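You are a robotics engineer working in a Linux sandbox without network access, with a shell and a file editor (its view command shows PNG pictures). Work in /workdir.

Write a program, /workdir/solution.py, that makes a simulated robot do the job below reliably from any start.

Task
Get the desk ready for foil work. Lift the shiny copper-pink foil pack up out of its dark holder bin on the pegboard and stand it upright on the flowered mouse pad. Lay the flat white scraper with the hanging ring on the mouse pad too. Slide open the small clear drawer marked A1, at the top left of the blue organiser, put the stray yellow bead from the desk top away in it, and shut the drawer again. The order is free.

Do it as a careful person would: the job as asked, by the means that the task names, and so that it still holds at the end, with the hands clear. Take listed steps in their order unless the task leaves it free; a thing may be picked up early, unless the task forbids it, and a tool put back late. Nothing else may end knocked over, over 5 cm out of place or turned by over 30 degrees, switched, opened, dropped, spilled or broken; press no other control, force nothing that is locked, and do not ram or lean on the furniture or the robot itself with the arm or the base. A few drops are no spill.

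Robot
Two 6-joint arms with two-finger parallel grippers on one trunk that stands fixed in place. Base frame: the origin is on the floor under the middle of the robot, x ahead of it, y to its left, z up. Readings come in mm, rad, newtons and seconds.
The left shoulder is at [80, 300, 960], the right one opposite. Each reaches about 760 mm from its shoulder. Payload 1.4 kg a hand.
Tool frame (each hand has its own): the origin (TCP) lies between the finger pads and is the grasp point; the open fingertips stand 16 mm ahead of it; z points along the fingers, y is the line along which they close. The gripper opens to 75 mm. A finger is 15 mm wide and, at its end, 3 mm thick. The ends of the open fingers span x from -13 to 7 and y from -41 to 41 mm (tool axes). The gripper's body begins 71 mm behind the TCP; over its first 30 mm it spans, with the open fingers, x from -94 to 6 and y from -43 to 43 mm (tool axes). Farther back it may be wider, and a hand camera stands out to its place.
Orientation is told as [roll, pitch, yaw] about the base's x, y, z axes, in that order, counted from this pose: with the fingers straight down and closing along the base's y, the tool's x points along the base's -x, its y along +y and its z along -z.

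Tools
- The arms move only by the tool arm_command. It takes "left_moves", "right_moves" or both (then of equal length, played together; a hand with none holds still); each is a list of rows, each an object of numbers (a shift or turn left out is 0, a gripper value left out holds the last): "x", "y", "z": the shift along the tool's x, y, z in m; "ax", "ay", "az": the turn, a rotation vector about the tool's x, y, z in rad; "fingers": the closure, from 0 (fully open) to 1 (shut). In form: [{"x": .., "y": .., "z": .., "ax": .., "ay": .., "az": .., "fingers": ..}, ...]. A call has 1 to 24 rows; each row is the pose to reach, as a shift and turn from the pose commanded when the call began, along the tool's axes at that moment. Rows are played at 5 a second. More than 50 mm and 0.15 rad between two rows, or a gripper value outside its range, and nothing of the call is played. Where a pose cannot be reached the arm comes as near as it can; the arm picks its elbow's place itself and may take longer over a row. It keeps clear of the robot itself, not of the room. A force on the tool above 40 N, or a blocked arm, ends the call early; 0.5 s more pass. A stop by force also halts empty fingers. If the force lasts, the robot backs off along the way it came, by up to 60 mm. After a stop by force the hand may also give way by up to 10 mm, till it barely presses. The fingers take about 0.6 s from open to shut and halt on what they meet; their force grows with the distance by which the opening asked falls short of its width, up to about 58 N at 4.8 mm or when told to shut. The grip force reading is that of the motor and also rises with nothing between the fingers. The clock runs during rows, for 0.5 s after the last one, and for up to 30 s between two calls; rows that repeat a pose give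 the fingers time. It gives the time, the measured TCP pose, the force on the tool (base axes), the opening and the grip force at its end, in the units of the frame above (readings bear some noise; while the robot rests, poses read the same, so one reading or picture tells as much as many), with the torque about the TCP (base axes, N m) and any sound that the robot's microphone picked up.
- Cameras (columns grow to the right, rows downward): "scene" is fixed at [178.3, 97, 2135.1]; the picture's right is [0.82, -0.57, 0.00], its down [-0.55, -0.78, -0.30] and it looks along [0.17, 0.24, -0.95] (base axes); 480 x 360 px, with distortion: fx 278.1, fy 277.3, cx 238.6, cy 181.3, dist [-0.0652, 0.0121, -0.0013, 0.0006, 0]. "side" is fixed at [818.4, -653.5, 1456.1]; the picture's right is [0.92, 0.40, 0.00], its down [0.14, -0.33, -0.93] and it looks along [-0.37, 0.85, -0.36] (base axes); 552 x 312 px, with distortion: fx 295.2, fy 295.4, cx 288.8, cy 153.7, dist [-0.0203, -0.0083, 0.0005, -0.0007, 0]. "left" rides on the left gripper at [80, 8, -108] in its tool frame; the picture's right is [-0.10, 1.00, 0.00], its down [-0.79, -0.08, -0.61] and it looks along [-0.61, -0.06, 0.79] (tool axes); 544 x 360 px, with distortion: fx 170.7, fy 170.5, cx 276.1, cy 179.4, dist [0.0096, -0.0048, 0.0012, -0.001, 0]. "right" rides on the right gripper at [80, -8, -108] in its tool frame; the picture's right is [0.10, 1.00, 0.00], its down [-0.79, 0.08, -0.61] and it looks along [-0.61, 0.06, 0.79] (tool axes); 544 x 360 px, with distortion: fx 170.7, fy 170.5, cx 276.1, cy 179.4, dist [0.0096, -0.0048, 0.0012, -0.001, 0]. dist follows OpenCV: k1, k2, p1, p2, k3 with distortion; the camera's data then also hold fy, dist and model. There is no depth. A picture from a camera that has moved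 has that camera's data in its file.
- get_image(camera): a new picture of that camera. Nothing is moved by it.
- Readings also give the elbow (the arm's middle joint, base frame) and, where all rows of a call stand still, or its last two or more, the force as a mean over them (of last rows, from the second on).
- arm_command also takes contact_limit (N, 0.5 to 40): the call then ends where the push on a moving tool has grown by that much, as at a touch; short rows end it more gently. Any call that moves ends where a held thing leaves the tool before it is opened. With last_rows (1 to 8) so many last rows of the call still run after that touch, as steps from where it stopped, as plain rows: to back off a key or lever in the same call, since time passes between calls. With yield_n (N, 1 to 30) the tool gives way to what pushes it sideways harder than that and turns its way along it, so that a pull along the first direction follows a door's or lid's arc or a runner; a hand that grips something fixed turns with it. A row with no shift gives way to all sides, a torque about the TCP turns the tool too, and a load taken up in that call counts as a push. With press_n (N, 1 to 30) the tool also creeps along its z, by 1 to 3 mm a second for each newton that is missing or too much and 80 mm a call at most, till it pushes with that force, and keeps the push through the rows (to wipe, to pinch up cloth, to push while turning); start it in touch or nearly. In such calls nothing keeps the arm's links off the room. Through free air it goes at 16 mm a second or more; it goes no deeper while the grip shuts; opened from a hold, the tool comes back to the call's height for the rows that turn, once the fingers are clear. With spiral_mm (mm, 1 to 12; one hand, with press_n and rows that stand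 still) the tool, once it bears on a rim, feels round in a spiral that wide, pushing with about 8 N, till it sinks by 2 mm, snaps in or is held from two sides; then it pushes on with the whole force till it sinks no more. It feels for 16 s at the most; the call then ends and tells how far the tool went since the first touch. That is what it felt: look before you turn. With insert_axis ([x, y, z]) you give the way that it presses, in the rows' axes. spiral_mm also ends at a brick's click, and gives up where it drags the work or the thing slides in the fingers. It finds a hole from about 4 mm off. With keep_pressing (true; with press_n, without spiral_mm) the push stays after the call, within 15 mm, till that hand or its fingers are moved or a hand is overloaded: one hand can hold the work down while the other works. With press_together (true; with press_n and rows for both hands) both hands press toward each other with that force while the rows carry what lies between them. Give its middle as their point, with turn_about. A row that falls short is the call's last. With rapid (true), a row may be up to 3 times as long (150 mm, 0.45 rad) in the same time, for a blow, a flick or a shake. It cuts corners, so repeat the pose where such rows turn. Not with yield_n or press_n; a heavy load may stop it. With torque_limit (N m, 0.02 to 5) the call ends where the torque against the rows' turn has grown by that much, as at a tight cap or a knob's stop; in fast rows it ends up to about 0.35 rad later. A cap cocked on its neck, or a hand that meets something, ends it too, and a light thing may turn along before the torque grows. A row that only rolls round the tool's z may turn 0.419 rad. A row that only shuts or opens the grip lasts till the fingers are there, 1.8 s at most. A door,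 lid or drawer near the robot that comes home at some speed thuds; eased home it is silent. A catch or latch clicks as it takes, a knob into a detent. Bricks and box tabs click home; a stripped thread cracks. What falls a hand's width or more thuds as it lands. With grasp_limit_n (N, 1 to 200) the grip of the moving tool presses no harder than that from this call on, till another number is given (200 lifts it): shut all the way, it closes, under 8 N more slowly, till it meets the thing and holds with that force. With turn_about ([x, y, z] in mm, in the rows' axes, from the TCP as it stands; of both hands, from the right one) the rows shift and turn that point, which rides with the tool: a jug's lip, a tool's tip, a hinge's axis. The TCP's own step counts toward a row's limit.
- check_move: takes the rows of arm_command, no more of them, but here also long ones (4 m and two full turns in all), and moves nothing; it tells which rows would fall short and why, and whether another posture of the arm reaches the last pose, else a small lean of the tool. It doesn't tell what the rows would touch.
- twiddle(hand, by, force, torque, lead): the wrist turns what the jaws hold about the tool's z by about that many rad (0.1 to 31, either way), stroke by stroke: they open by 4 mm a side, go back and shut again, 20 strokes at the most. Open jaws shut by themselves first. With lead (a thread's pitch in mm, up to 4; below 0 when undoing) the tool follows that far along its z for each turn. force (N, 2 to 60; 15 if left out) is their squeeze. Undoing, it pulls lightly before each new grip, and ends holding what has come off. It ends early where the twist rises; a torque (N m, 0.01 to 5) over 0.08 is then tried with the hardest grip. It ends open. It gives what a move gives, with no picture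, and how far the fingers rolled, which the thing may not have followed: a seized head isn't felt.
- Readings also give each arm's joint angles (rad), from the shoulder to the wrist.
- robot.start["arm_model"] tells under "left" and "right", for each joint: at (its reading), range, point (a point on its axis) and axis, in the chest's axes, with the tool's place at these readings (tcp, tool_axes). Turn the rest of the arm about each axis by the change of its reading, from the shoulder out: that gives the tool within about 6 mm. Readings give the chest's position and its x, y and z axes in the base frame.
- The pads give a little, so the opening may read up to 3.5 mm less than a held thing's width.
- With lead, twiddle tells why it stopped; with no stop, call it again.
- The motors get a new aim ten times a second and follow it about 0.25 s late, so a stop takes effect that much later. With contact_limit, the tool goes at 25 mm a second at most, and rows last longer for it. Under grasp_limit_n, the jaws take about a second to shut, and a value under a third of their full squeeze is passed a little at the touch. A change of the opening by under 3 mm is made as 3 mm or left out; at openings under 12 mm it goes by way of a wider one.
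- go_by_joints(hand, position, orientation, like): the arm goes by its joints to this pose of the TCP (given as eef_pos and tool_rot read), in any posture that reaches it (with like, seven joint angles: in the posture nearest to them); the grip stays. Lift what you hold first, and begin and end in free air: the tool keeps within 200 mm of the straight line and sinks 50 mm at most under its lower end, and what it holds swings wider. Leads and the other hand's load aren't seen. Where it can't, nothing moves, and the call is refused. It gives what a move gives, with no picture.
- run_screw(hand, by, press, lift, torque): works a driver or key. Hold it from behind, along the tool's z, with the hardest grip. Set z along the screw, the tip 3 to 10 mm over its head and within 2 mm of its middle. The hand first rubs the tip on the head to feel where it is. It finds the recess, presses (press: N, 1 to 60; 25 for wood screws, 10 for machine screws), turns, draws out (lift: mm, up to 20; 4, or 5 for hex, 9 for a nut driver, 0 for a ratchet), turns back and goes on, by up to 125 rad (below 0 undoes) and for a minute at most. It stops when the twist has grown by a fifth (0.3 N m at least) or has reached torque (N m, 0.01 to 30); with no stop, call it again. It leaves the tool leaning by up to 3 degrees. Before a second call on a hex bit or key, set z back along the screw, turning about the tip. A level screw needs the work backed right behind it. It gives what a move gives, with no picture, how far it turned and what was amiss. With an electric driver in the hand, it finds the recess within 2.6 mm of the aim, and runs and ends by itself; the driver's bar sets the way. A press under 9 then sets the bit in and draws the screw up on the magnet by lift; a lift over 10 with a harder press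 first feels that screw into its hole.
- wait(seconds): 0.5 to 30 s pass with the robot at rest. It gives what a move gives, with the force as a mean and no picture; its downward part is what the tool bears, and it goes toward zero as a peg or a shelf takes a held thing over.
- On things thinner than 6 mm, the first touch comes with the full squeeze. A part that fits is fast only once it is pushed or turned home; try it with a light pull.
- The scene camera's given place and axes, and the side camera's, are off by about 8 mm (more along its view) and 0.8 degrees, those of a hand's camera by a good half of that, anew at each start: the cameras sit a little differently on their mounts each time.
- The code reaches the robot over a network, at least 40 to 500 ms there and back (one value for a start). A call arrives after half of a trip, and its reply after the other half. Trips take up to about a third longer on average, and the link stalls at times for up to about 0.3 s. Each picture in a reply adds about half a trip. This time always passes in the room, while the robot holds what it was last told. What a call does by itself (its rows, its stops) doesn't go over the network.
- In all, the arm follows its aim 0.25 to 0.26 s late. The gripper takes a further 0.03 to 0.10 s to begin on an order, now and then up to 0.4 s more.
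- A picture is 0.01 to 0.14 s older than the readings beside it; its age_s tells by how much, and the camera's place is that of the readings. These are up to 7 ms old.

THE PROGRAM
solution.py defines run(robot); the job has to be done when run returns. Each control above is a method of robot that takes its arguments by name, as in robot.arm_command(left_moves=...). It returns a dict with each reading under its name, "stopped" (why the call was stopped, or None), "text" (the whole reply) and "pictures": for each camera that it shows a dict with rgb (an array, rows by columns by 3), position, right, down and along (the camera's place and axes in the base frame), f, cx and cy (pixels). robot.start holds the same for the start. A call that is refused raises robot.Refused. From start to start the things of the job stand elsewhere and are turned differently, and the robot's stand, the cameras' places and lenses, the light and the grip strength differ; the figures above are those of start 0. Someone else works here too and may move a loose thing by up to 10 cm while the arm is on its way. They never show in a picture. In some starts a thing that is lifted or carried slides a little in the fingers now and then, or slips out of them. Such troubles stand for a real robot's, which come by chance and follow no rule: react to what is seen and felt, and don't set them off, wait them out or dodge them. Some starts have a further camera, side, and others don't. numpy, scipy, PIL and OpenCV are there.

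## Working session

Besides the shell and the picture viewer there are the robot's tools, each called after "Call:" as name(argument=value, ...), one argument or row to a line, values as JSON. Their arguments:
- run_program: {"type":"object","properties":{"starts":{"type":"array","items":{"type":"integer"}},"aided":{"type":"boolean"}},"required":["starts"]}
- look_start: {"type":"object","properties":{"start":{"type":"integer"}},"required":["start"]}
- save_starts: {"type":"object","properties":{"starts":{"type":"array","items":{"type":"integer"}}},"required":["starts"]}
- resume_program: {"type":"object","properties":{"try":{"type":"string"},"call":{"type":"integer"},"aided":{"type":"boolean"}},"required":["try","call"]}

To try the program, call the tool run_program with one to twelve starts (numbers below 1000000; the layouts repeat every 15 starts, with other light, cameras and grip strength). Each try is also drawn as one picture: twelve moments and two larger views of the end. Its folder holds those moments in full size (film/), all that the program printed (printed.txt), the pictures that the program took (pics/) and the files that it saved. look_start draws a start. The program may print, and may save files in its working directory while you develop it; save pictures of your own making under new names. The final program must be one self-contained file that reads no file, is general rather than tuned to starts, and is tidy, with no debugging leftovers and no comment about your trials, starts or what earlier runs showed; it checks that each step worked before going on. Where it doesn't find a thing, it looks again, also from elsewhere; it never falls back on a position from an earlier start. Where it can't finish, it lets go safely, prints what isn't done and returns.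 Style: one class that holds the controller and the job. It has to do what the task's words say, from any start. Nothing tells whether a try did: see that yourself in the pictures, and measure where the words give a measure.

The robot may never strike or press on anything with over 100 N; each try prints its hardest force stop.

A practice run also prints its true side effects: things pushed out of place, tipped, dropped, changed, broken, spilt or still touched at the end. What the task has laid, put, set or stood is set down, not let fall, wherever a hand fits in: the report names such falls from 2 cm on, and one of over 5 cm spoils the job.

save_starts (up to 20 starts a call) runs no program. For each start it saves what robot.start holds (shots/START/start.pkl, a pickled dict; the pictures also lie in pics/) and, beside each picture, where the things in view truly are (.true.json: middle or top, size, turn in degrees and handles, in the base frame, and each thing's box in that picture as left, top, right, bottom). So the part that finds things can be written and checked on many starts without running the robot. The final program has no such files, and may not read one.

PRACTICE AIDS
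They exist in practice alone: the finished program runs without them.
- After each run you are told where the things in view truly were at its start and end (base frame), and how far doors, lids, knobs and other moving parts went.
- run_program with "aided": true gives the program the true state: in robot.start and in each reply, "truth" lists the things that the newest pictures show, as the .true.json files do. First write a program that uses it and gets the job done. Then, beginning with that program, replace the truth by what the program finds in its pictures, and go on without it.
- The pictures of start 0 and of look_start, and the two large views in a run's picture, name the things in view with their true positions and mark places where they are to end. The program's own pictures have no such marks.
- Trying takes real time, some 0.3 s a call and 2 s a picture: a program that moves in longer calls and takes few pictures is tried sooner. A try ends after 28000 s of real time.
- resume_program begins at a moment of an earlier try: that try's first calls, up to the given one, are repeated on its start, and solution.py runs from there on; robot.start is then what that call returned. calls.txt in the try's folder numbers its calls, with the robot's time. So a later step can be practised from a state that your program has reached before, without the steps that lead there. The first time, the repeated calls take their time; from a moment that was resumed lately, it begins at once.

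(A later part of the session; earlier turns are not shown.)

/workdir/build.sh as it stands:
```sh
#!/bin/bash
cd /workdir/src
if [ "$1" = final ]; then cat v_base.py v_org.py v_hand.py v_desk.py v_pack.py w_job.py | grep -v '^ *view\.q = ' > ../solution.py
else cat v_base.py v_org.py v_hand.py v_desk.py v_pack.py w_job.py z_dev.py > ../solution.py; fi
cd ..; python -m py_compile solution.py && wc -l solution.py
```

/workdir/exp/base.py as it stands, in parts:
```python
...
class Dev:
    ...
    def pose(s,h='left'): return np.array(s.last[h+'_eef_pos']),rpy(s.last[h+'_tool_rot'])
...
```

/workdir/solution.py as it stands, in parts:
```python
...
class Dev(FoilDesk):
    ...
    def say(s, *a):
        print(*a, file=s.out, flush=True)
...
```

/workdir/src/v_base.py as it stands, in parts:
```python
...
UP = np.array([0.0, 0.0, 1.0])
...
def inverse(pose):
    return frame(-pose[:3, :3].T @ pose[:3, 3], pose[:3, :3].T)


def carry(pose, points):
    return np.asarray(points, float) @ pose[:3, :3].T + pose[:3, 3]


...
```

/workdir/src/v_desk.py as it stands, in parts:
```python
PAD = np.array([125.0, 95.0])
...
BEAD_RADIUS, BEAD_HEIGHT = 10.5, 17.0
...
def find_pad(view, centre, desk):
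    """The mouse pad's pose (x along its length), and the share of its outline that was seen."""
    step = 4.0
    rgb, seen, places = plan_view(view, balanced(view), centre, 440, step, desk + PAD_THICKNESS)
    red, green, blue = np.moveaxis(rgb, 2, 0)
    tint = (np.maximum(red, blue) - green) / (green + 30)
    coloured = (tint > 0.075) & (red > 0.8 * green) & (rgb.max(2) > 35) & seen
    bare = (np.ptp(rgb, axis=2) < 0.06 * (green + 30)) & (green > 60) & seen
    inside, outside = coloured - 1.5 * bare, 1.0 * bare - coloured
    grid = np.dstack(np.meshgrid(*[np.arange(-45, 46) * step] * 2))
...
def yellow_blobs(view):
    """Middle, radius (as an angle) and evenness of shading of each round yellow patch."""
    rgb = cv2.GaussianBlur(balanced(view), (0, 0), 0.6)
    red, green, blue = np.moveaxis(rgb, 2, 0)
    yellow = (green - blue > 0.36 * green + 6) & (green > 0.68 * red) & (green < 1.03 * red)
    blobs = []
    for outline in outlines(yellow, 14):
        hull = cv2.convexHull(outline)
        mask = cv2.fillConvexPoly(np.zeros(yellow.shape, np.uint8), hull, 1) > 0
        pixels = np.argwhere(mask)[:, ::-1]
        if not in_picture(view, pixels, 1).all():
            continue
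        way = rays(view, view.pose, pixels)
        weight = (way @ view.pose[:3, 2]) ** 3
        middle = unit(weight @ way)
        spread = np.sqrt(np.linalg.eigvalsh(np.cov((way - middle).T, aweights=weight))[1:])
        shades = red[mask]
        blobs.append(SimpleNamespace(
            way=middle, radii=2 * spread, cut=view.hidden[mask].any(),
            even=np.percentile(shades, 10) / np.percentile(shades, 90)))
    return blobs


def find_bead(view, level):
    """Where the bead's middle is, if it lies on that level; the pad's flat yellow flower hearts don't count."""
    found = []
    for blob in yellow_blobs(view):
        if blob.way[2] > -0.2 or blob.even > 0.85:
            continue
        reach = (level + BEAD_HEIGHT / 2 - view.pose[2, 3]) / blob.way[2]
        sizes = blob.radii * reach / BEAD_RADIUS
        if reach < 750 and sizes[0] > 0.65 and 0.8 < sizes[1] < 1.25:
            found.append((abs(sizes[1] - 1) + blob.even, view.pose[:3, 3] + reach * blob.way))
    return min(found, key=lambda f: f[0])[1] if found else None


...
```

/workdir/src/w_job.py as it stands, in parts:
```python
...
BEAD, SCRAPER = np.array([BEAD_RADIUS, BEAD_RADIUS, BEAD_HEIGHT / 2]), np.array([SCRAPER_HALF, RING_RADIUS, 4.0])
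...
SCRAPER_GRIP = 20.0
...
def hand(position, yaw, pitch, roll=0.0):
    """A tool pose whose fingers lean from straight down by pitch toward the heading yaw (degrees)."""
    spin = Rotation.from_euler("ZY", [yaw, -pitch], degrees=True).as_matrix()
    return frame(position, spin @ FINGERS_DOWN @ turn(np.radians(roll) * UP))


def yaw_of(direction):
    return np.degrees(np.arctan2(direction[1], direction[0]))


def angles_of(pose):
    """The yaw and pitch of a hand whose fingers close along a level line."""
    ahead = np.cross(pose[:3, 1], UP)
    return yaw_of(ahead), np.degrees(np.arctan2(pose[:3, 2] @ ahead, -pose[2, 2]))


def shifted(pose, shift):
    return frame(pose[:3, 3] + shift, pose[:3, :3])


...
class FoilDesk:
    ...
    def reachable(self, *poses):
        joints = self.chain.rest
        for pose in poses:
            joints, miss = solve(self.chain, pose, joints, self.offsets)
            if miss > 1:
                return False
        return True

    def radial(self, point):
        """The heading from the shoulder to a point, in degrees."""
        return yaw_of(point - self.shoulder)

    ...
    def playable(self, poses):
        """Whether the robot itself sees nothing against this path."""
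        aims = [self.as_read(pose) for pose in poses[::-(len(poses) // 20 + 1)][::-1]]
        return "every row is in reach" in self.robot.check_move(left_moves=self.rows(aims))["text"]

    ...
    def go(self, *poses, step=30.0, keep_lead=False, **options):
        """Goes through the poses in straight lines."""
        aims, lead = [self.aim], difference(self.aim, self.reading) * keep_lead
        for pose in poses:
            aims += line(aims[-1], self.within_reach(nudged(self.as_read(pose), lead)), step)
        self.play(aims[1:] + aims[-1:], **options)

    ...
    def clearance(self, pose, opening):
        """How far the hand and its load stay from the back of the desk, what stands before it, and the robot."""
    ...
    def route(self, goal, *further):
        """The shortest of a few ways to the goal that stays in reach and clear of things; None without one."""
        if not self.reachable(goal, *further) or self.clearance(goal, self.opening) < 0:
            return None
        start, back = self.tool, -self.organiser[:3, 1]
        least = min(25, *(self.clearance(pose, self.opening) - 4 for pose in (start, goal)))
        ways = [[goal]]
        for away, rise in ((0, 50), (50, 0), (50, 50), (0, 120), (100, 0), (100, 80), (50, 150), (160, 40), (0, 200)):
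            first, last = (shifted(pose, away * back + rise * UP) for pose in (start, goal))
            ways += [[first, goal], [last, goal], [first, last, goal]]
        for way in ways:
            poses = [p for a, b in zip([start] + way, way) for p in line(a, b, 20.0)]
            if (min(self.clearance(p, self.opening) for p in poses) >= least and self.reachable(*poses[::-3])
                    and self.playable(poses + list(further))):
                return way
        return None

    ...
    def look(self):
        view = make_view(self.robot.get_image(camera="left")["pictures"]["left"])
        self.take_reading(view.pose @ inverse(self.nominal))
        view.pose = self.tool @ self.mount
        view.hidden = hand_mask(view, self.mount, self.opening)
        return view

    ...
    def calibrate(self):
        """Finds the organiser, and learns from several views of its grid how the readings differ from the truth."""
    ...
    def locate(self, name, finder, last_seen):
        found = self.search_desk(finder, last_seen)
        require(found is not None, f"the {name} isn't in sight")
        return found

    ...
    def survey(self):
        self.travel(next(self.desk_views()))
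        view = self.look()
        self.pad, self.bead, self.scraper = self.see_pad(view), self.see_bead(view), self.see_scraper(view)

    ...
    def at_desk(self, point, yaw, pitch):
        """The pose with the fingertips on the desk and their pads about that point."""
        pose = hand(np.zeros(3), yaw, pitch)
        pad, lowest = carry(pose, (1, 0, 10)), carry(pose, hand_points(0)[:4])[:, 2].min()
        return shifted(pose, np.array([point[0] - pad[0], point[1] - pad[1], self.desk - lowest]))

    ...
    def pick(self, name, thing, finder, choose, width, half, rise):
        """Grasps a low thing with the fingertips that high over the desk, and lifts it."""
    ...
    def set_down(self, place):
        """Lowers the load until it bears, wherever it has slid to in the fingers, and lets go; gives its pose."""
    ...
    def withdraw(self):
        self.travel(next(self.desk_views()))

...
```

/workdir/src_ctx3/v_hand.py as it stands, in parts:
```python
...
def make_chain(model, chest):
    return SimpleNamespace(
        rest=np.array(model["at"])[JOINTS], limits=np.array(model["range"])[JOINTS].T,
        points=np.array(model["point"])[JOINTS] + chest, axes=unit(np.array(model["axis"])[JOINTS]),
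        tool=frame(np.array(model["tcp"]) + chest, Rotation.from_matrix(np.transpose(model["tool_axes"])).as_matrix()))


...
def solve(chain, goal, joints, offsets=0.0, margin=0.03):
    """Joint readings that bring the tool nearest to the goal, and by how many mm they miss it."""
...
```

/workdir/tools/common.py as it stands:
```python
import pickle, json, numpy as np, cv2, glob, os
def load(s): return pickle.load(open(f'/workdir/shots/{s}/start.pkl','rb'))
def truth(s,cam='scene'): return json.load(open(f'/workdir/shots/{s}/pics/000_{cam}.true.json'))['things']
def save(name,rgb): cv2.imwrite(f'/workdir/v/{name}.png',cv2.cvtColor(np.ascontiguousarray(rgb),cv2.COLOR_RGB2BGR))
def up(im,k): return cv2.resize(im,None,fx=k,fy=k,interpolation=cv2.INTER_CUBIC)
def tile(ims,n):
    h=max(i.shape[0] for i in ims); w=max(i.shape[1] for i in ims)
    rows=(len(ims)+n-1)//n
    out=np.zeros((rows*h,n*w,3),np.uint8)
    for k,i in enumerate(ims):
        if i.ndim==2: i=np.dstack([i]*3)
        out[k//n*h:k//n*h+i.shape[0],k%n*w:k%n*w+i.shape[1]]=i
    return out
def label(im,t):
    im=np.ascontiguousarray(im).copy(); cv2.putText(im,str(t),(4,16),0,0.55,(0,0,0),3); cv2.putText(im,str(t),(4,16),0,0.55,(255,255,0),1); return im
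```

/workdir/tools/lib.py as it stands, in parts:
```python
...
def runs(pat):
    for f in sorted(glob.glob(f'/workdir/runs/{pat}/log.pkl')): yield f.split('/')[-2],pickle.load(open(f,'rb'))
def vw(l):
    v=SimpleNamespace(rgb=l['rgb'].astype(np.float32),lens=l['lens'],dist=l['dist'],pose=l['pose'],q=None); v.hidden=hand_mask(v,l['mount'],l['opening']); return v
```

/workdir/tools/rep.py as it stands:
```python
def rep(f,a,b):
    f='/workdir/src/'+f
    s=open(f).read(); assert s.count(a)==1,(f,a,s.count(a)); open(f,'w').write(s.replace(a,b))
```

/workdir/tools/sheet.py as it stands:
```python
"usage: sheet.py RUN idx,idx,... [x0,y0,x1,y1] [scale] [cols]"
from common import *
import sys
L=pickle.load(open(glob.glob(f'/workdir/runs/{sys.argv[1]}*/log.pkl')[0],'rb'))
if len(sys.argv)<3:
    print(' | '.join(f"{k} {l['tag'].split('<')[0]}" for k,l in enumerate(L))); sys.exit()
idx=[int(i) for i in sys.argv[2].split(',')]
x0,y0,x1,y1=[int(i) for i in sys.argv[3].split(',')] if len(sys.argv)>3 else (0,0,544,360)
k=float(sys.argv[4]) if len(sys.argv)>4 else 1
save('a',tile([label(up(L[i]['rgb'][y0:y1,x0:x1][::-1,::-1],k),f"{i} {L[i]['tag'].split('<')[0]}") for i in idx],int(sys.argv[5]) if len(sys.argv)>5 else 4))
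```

```bash
cd /workdir/tools && python sheet.py 018_start209 && python sheet.py 018_start209 9,13,14,15,16,17,18,19,20 0,0,544,360 1 3 && cat > j1.py <<'E'
from lib import *
L=dict(runs('018_start209'))['018_start209']
for k in range(8,23):
    l=L[k]; v=vw(l); desk=l['state']['desk']
    if desk is None: continue
    out=[]
    for b in yellow_blobs(v):
        if b.way[2]>-0.2: continue
        reach=(desk+8.5-v.pose[2,3])/b.way[2]
        s=b.radii*reach/BEAD_RADIUS
        if reach<750 and s[1]<1.6 and s[0]>0.4: out.append(f"{(v.pose[:3,3]+reach*b.way)[:2].round()} s{s[0]:.2f},{s[1]:.2f} ev{b.even:.2f} r{reach:.0f}{' cut' if b.cut else ''}")
    print(k,l['tag'][:12],find_bead(v,desk),' | '.join(out))
E
python j1.py
```

```text
0 take_view:1045 | 1 take_view:1045 | 2 take_view:1045 | 3 take_view:1045 | 4 take_view:1045 | 5 take_view:1045 | 6 take_view:1045 | 7 take_view:1045 | 8 take_view:1045 | 9 take_view:1045 | 10 survey:1131 | 11 inspect_drawer:1230 | 12 take_tab:1242 | 13 take_tab:1245 | 14 inspect_drawer:1230 | 15 search:1093 | 16 hover:1161 | 17 search:1093 | 18 search:1093 | 19 hover:1161 | 20 search:1093 | 21 search:1093 | 22 hover:1161 | 23 pick:1177 | 24 inspect_drawer:1230 | 25 inspect_drawer:1230 | 26 inspect_drawer:1230 | 27 take_tab:1242 | 28 take_tab:1245 | 29 inspect_drawer:1230 | 30 search:1093 | 31 search:1093 | 32 hover:1161 | 33 pick:1177 | 34 search:1093 | 35 search:1093 | 36 search:1093 | 37 search:1093 | 38 search:1093 | 39 take_shelved_pack:1386 | 40 take_shelved_pack:1386 | 41 take_shelved_pack:1386 | 42 take_shelved_pack:1402 | 43 stand_pack:1471 | 44 search:1093 | 45 search:1093 | 46 search:1093
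8 take_view:10 None [643.  -7.] s0.48,0.99 ev0.98 r413
9 take_view:10 None [641.  -5.] s0.62,1.04 ev0.98 r375
10 survey:1131 [290.   54.5 737.8] [497.  31.] s0.64,0.93 ev0.70 r482 cut | [290.  55.] s0.81,0.83 ev0.57 r378
11 inspect_draw None 
12 take_tab:124 None 
13 take_tab:124 None 
14 inspect_draw None 
15 search:1093< [498.8  22.3 737.8] [499.  22.] s0.72,1.05 ev0.49 r403 cut | [292.  51.] s0.85,0.86 ev0.68 r282
16 hover:1161<p None [646.  -4.] s0.55,0.88 ev0.98 r287 | [569. -54.] s0.63,0.97 ev0.97 r252 | [504.  25.] s0.89,1.03 ev0.97 r181
17 search:1093< None [646.  -3.] s0.55,0.79 ev0.98 r410 | [568. -53.] s0.62,0.84 ev0.98 r376 | [502.  26.] s0.79,1.02 ev0.98 r302
18 search:1093< [497.5  31.4 737.8] [498.  31.] s0.66,0.97 ev0.72 r485 cut | [290.  55.] s0.80,0.86 ev0.62 r382
19 hover:1161<p None [645.  -7.] s0.55,0.90 ev0.97 r291 | [567. -56.] s0.60,0.95 ev0.98 r258 | [502.  23.] s0.87,1.05 ev0.97 r184
20 search:1093< None [645.  -6.] s0.48,0.82 ev0.98 r415 | [566. -56.] s0.55,0.87 ev0.99 r382 | [502.  24.] s0.80,1.03 ev0.99 r306
21 search:1093< [290.3  54.8 737.8] [498.  30.] s0.60,0.90 ev0.57 r486 cut | [290.  55.] s0.80,0.87 ev0.56 r381
22 hover:1161<p [291.5  49.3 737.8] [291.  49.] s0.87,0.91 ev0.64 r179
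```

View /workdir/v/a.png

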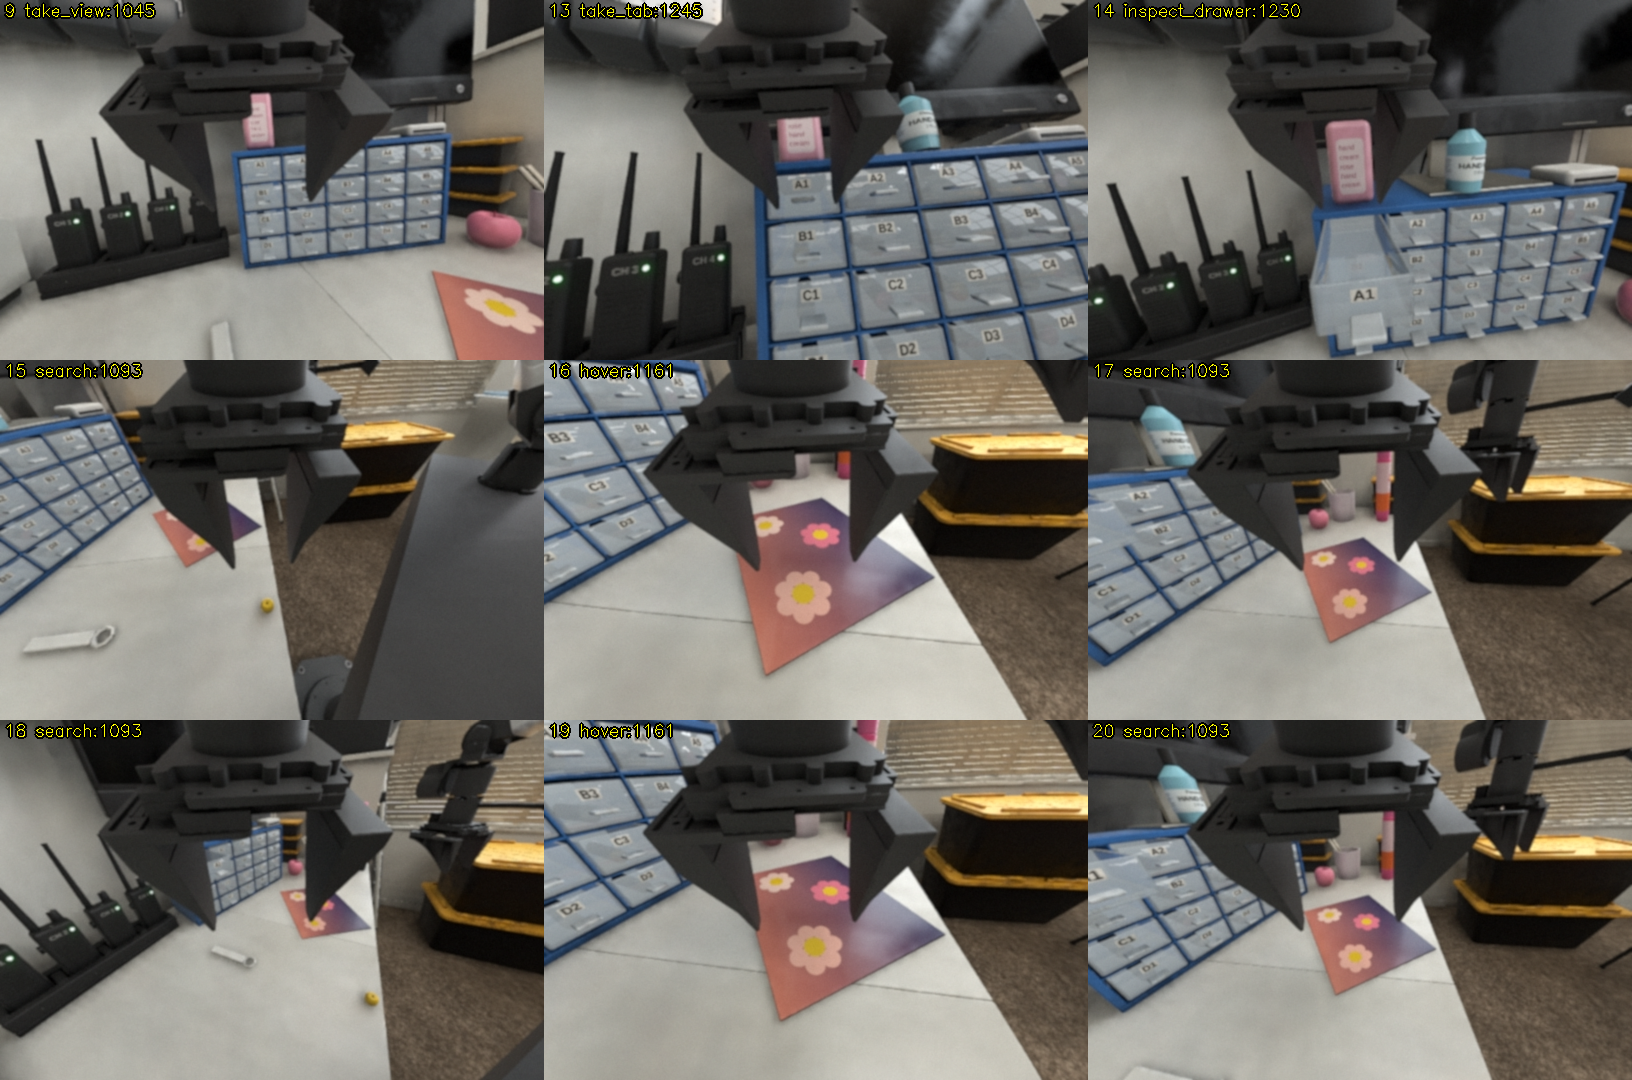

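```bash
cd /workdir/tools && cat > j2.py <<'E'
from lib import *
T=[];F=[]
for name,L in runs('01[3-8]_*'):
    if name.startswith('017'): continue
    for k,l in enumerate(L):
        st=l['state']; 
        if st['desk'] is None or l['tag'].startswith(('take_view','take_tab','take_shel')): continue
        pad=next((x['state']['pad'] for x in L if x['state']['pad'] is not None),None)
        if pad is None: continue
        v=vw(l); desk=st['desk']
        for b in yellow_blobs(v):
            if b.way[2]>-0.2: continue
            reach=(desk+8.5-v.pose[2,3])/b.way[2]; p=v.pose[:3,3]+reach*b.way
            s=b.radii*reach/BEAD_RADIUS
            if reach>750 or not 0.55<s[1]<1.4 or s[0]<0.5: continue
            onpad=np.min(PAD-np.abs(carry(inverse(pad),p)[:2]))>-10
            (F if onpad else T).append((s[0],s[1],b.even,reach,b.cut,int(name.split('start')[1]),k,p[0],p[1]))
T=np.array(T);F=np.array(F)
np.set_printoptions(precision=2)
print(len(T),len(F))
for nm,A in (('off pad',T),('pad uncut',F[F[:,4]==0]),('pad cut',F[F[:,4]==1])):
    print(nm,len(A)); print(np.percentile(A[:,:4],[0,2,10,50,90,98,100],axis=0).T)
print('odd off-pad'); print(T[(T[:,0]<0.7)|(T[:,1]<0.81)|(T[:,1]>1.1)|(T[:,2]>0.8)|(T[:,4]==1)])
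print('pad passing'); print(F[(F[:,0]>0.62)&(F[:,1]>0.75)&(F[:,1]<1.25)&(F[:,2]<0.88)])
E
python j2.py
```

```text
200 707
off pad 200
[[  0.52   0.56   0.76   0.88   0.93   0.95   0.97]
 [  0.76   0.83   0.85   0.93   0.98   1.09   1.3 ]
 [  0.46   0.5    0.54   0.63   0.74   0.98   0.98]
 [125.75 137.19 144.89 314.71 446.22 522.56 683.33]]
pad uncut 691
[[  0.5    0.51   0.55   0.71   0.89   1.     1.04]
 [  0.56   0.65   0.85   1.01   1.12   1.16   1.2 ]
 [  0.57   0.74   0.87   0.97   0.98   0.99   0.99]
 [180.52 254.99 276.19 350.63 481.88 547.31 623.64]]
pad cut 16
[[  0.51   0.53   0.58   0.61   0.7    0.71   0.72]
 [  0.77   0.79   0.85   0.91   1.06   1.08   1.09]
 [  0.49   0.52   0.57   0.72   0.98   0.98   0.98]
 [271.42 271.76 272.92 418.96 485.54 486.11 486.24]]
odd off-pad
[[   0.69    1.09    0.96  465.58    0.     10.     17.    228.15  667.82]
 [   0.55    1.05    0.98  424.57    0.     10.     20.    228.02  640.85]
 [   0.79    1.11    0.96  537.6     0.     14.     17.    242.68  761.05]
 [   0.65    1.07    0.97  484.19    0.     14.     20.    241.33  732.52]
 [   0.62    1.09    0.98  522.25    0.     16.     20.    190.81  789.97]
 [   0.86    1.12    0.97  486.37    0.     16.     21.    224.97  802.77]
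 [   0.64    1.04    0.98  369.22    0.     16.     22.    206.86  746.74]
 [   0.92    1.3     0.92  329.72    0.     16.     25.    216.55  788.73]
 [   0.58    1.06    0.96  430.34    0.     18.     17.    189.32  616.47]
 [   0.65    1.05    0.98  493.61    0.      4.     19.    196.24  718.  ]
 [   0.54    0.99    0.98  445.21    0.      4.     22.    196.19  690.49]
 [   0.56    1.14    0.97  445.7     0.      8.     25.     90.31  723.28]
 [   0.52    0.76    0.82  683.33    0.    106.     28.    299.63 -501.05]
 [   0.53    0.88    0.46  624.94    0.    202.     22.    286.2  -459.36]
 [   0.71    0.84    0.71  485.2     1.    204.     14.    392.79 -325.55]
 [   0.65    0.85    0.71  308.83    1.    206.     16.    366.2  -283.02]
 [   0.69    1.      0.85  651.17    0.    211.     26.    312.46 -506.55]]
pad passing
[[   0.68    0.92    0.73  468.37    1.      8.     24.    453.02    1.78]
 [   0.81    1.08    0.86  384.34    0.    102.     34.    599.56   66.66]
 [   0.64    0.8     0.87  356.55    0.    103.     34.    561.43  -54.59]
 [   0.85    1.14    0.87  336.96    0.    106.     34.    484.16  -25.62]
 [   0.75    1.2     0.57  331.45    0.    109.     34.    404.92  -54.05]
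 [   0.79    1.15    0.86  382.83    0.    102.     36.    597.68   67.01]
 [   0.79    1.15    0.88  382.92    0.    102.     37.    597.67   66.76]
 [   0.75    0.95    0.8   393.37    0.    102.     38.    599.37   68.1 ]
 [   0.79    0.89    0.79  362.6     0.    104.     37.    570.46  -59.46]
 [   0.82    0.91    0.8   359.55    0.    104.     38.    569.68  -59.84]
 [   0.75    0.91    0.82  398.53    0.    104.     39.    568.57  -59.67]
 [   0.86    0.93    0.79  305.31    0.    202.     27.    507.43  -30.57]
 [   0.83    0.9     0.85  308.31    0.    202.     28.    506.77  -33.59]
 [   0.85    0.98    0.79  308.22    0.    202.     29.    506.55  -30.9 ]
 [   0.89    0.91    0.77  349.98    0.    202.     36.    505.56  -32.49]
 [   0.89    0.91    0.8   348.04    0.    202.     37.    506.55  -32.22]
 [   0.83    0.9     0.79  348.31    0.    202.     38.    506.95  -33.17]
 [   0.7     1.05    0.71  410.59    1.    203.     13.    453.04   -2.78]
 [   0.87    0.94    0.85  284.41    0.    203.     42.    455.36   -3.27]
 [   0.79    0.94    0.73  387.12    0.    203.     49.    503.62  -96.54]
 [   0.88    1.      0.85  324.83    0.    203.     49.    458.15   -1.63]
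 [   0.8     0.96    0.78  387.42    0.    203.     50.    503.46  -96.37]
 [   0.88    0.99    0.84  324.83    0.    203.     50.    457.92   -1.41]
 [   0.71    0.78    0.82  392.42    0.    205.     42.    550.24 -157.95]
 [   0.66    0.8     0.84  391.03    0.    205.     43.    550.06 -159.09]
 [   0.64    1.18    0.69  269.51    0.    206.     30.    485.67  -68.19]
 [   0.64    1.15    0.77  313.05    0.    206.     37.    488.26  -65.28]
 [   0.62    1.2     0.75  309.25    0.    206.     38.    488.39  -65.32]
 [   0.78    1.11    0.86  387.72    0.    207.     38.    599.07   64.17]
 [   0.77    1.12    0.87  387.81    0.    207.     39.    599.09   64.24]
 [   0.77    1.14    0.84  395.04    0.    207.     40.    599.8    63.11]
 [   0.78    0.86    0.86  357.87    0.    208.     41.    561.74  -52.54]
 [   0.81    0.85    0.84  355.96    0.    208.     42.    561.79  -52.97]
 [   0.79    0.89    0.85  368.48    0.    208.     43.    560.43  -55.19]
 [   0.68    0.96    0.57  486.24    1.    209.     11.    497.63   30.39]
 [   0.76    0.79    0.77  392.45    0.    210.     36.    549.48  -22.25]
 [   0.74    0.82    0.85  393.54    0.    210.     37.    550.63  -22.06]
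 [   0.7     1.07    0.66  410.05    1.    203.     13.    453.24   -2.35]
 [   0.8     0.88    0.87  280.58    0.    203.     27.    455.67   -2.73]
 [   0.78    0.91    0.84  284.5     0.    203.     29.    455.65   -2.1 ]
 [   0.73    1.      0.73  387.66    0.    203.     36.    504.92  -94.44]
 [   0.79    0.94    0.84  324.82    0.    203.     36.    457.9    -0.39]
 [   0.81    1.06    0.83  385.93    0.    203.     37.    503.61  -94.42]
 [   0.79    0.92    0.84  324.04    0.    203.     37.    458.15   -0.3 ]
 [   0.75    0.96    0.87  324.16    0.    203.     38.    458.2    -0.75]
 [   0.7     0.87    0.87  393.66    0.    205.     40.    548.46 -159.23]
 [   0.64    0.89    0.86  392.77    0.    205.     41.    547.84 -159.03]
 [   0.62    0.76    0.8   354.88    0.    208.     37.    562.61  -53.2 ]
 [   0.64    0.93    0.7   481.71    1.    209.     10.    496.99   30.74]
 [   0.72    1.05    0.49  403.42    1.    209.     15.    498.83   22.26]
 [   0.66    0.97    0.72  485.27    1.    209.     18.    497.52   31.39]]
```

```bash
cd /workdir/tools && cat > j3.py <<'E'
from lib import *
L=dict(runs('018_start205'))['018_start205']
d=load(205%15); ch=make_chain(d['arm_model']['left'],np.array(d['chest position']))
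l=L[21]; off=l['state']['offsets']; print(np.degrees(off), np.degrees(l['joints']), np.degrees(ch.limits))
for up in (0,25,50,60):
    q,m=solve(ch,shifted(l['tool'],up*UP),l['joints'],off); print(up,np.degrees(q),m)
E
python j3.py; grep -h 'out of reach' /workdir/runs/01[4-8]*/trace.txt | cut -c1-200
```

```text
[-0.   0.4  0.1 -0.6 -0.3 -0.8] [ 18.   44.   48.6  59.1 117.8  39.7] [[-148.  -88.    2.  -88.    2. -118.]
 [ 173.  118.  175.   88.  178.  118.]]
0 [ 18.   44.   48.6  59.1 117.8  39.7] 0.060442440172599844
25 [ 18.   46.8  37.8  67.2 117.8  39.7] 0.004148496709749319
50 [ 18.   55.9  14.   81.4 117.8  39.6] 1.2503665321853856
60 [ 18.   54.9  14.   81.5 117.8  39.2] 4.763824351821469
#109 t106 take_tab:1241<shut_drawer:1270 at [ 583.   184.2 1021.3] [28. 40.] lag [0. 0. 0.] F [-5.0, 2.6, -2.2] w 43.7 0.2 STOP  ['left hand out of reach, approached as far as the arm can: row 3 (row 
```

```bash
cd /workdir/tools && python - <<'E'
from rep import rep
rep('v_desk.py','''        if reach < 750 and sizes[0] > 0.65 and 0.8 < sizes[1] < 1.25:
            found.append((abs(sizes[1] - 1) + blob.even, view.pose[:3, 3] + reach * blob.way))''',
'''        if reach < (250 if blob.cut else 600) and sizes[0] > 0.65 and 0.77 < sizes[1] < 1.2:
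            found.append((abs(sizes[1] - 0.92) + blob.even, view.pose[:3, 3] + reach * blob.way))''')
rep('v_desk.py','''    """Middle, radius (as an angle) and evenness of shading of each round yellow patch."""''',
'''    """Of each yellow patch its direction, its radii as angles, whether a finger cuts it, and how even its shade is."""''')
rep('v_desk.py','''    """The mouse pad's pose (x along its length), and the share of its outline that was seen."""''',
'''    """The mouse pad's pose (x along its length), if enough of its outline is in sight."""''')
rep('w_job.py','''            if (min(self.clearance(p, self.opening) for p in poses) >= least and self.reachable(*poses[::-3])
                    and self.playable(poses + list(further))):''',
'''            if (min(self.clearance(p, self.opening) for p in poses) >= least
                    and self.reachable(*poses[::-3], *(shifted(p, 20 * UP) for p in way[:-1]))
                    and self.playable(poses + list(further))):''')
E
cd ..; cat > exp/e8.py <<'E'


def relocate(d, name, target):
    "Puts a thing at an awkward spot, so that the job can be practised from there."
    if name == 'bead':
        d.pick('bead', d.locate('bead', d.see_bead, d.bead), d.see_bead, d.bead_grasp, 2 * BEAD_RADIUS, BEAD, 2.5)
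        p = np.r_[target, d.desk + 9]
        base = angles_of(d.load.taken)[1]
        for pitch, swing in [(a, s) for a in (base, 0, -15, -28) for s in (0, 25, 50, -25, -50, 75)]:
            pose = hand(np.zeros(3), d.radial(p) + swing, pitch); pose = shifted(pose, p - carry(pose, d.load.pose[:3, 3]))
            if d.clearance(pose, 47) > 10 and d.route(shifted(pose, 55 * UP), shifted(pose, -15 * UP)) is not None: break
    else:
        s = d.locate('scraper', d.see_scraper, d.scraper)
        pitch = -15 if target[0] < 300 else 20
        choose = lambda t, o: d.at_desk(carry(t, (-2, 0, 0)), (yaw_of(t[:3, 0]) + 45) % 180 - 45, pitch)
        d.pick('scraper', s, d.see_scraper, choose, SCRAPER_GRIP, SCRAPER, 0)
        now = d.load.taken @ d.load.pose
        pose = shifted(d.load.taken, np.r_[np.array(target) - now[:2, 3], 0])
    d.set_down(pose); d.go(shifted(d.tool, 60 * UP), step=12.0)


def run(robot):
    d = Dev(robot)
    try:
        d.calibrate(); d.survey()
        b = d.bead[:2, 3]; s = d.scraper[:2, 3]
        plans = {(249, 71): [('bead', (205, 125)), ('scraper', (280, 235))],
                 (354, 99): [('bead', (395, 150))],
                 (461, 52): [('bead', (545, 85)), ('scraper', (570, 240))],
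                 (371, 91): [('bead', (450, 50))],
                 (303, 199): [('bead', (225, 240)), ('scraper', (470, 370))]}
        key = min(plans, key=lambda k: np.linalg.norm(b - k))
        for name, target in plans[key]:
            relocate(d, name, target); d.say('RELOCATED', name, target)
        d.bead = d.scraper = None; d.withdraw(); d.look()
        print('relocated', [(t['name'], t.get('centre')) for t in d.robot.truth if t['name'] in ('chunky bead', 'scraper')])
        d.sightings = []; d.run()
    except Exception:
        d.say(traceback.format_exc()); print(traceback.format_exc()[-500:])
    pickle.dump(d.log, open('log.pkl', 'wb'))
E
./build.sh; cat exp/e8.py >> solution.py
```

```text
1604 solution.py
```

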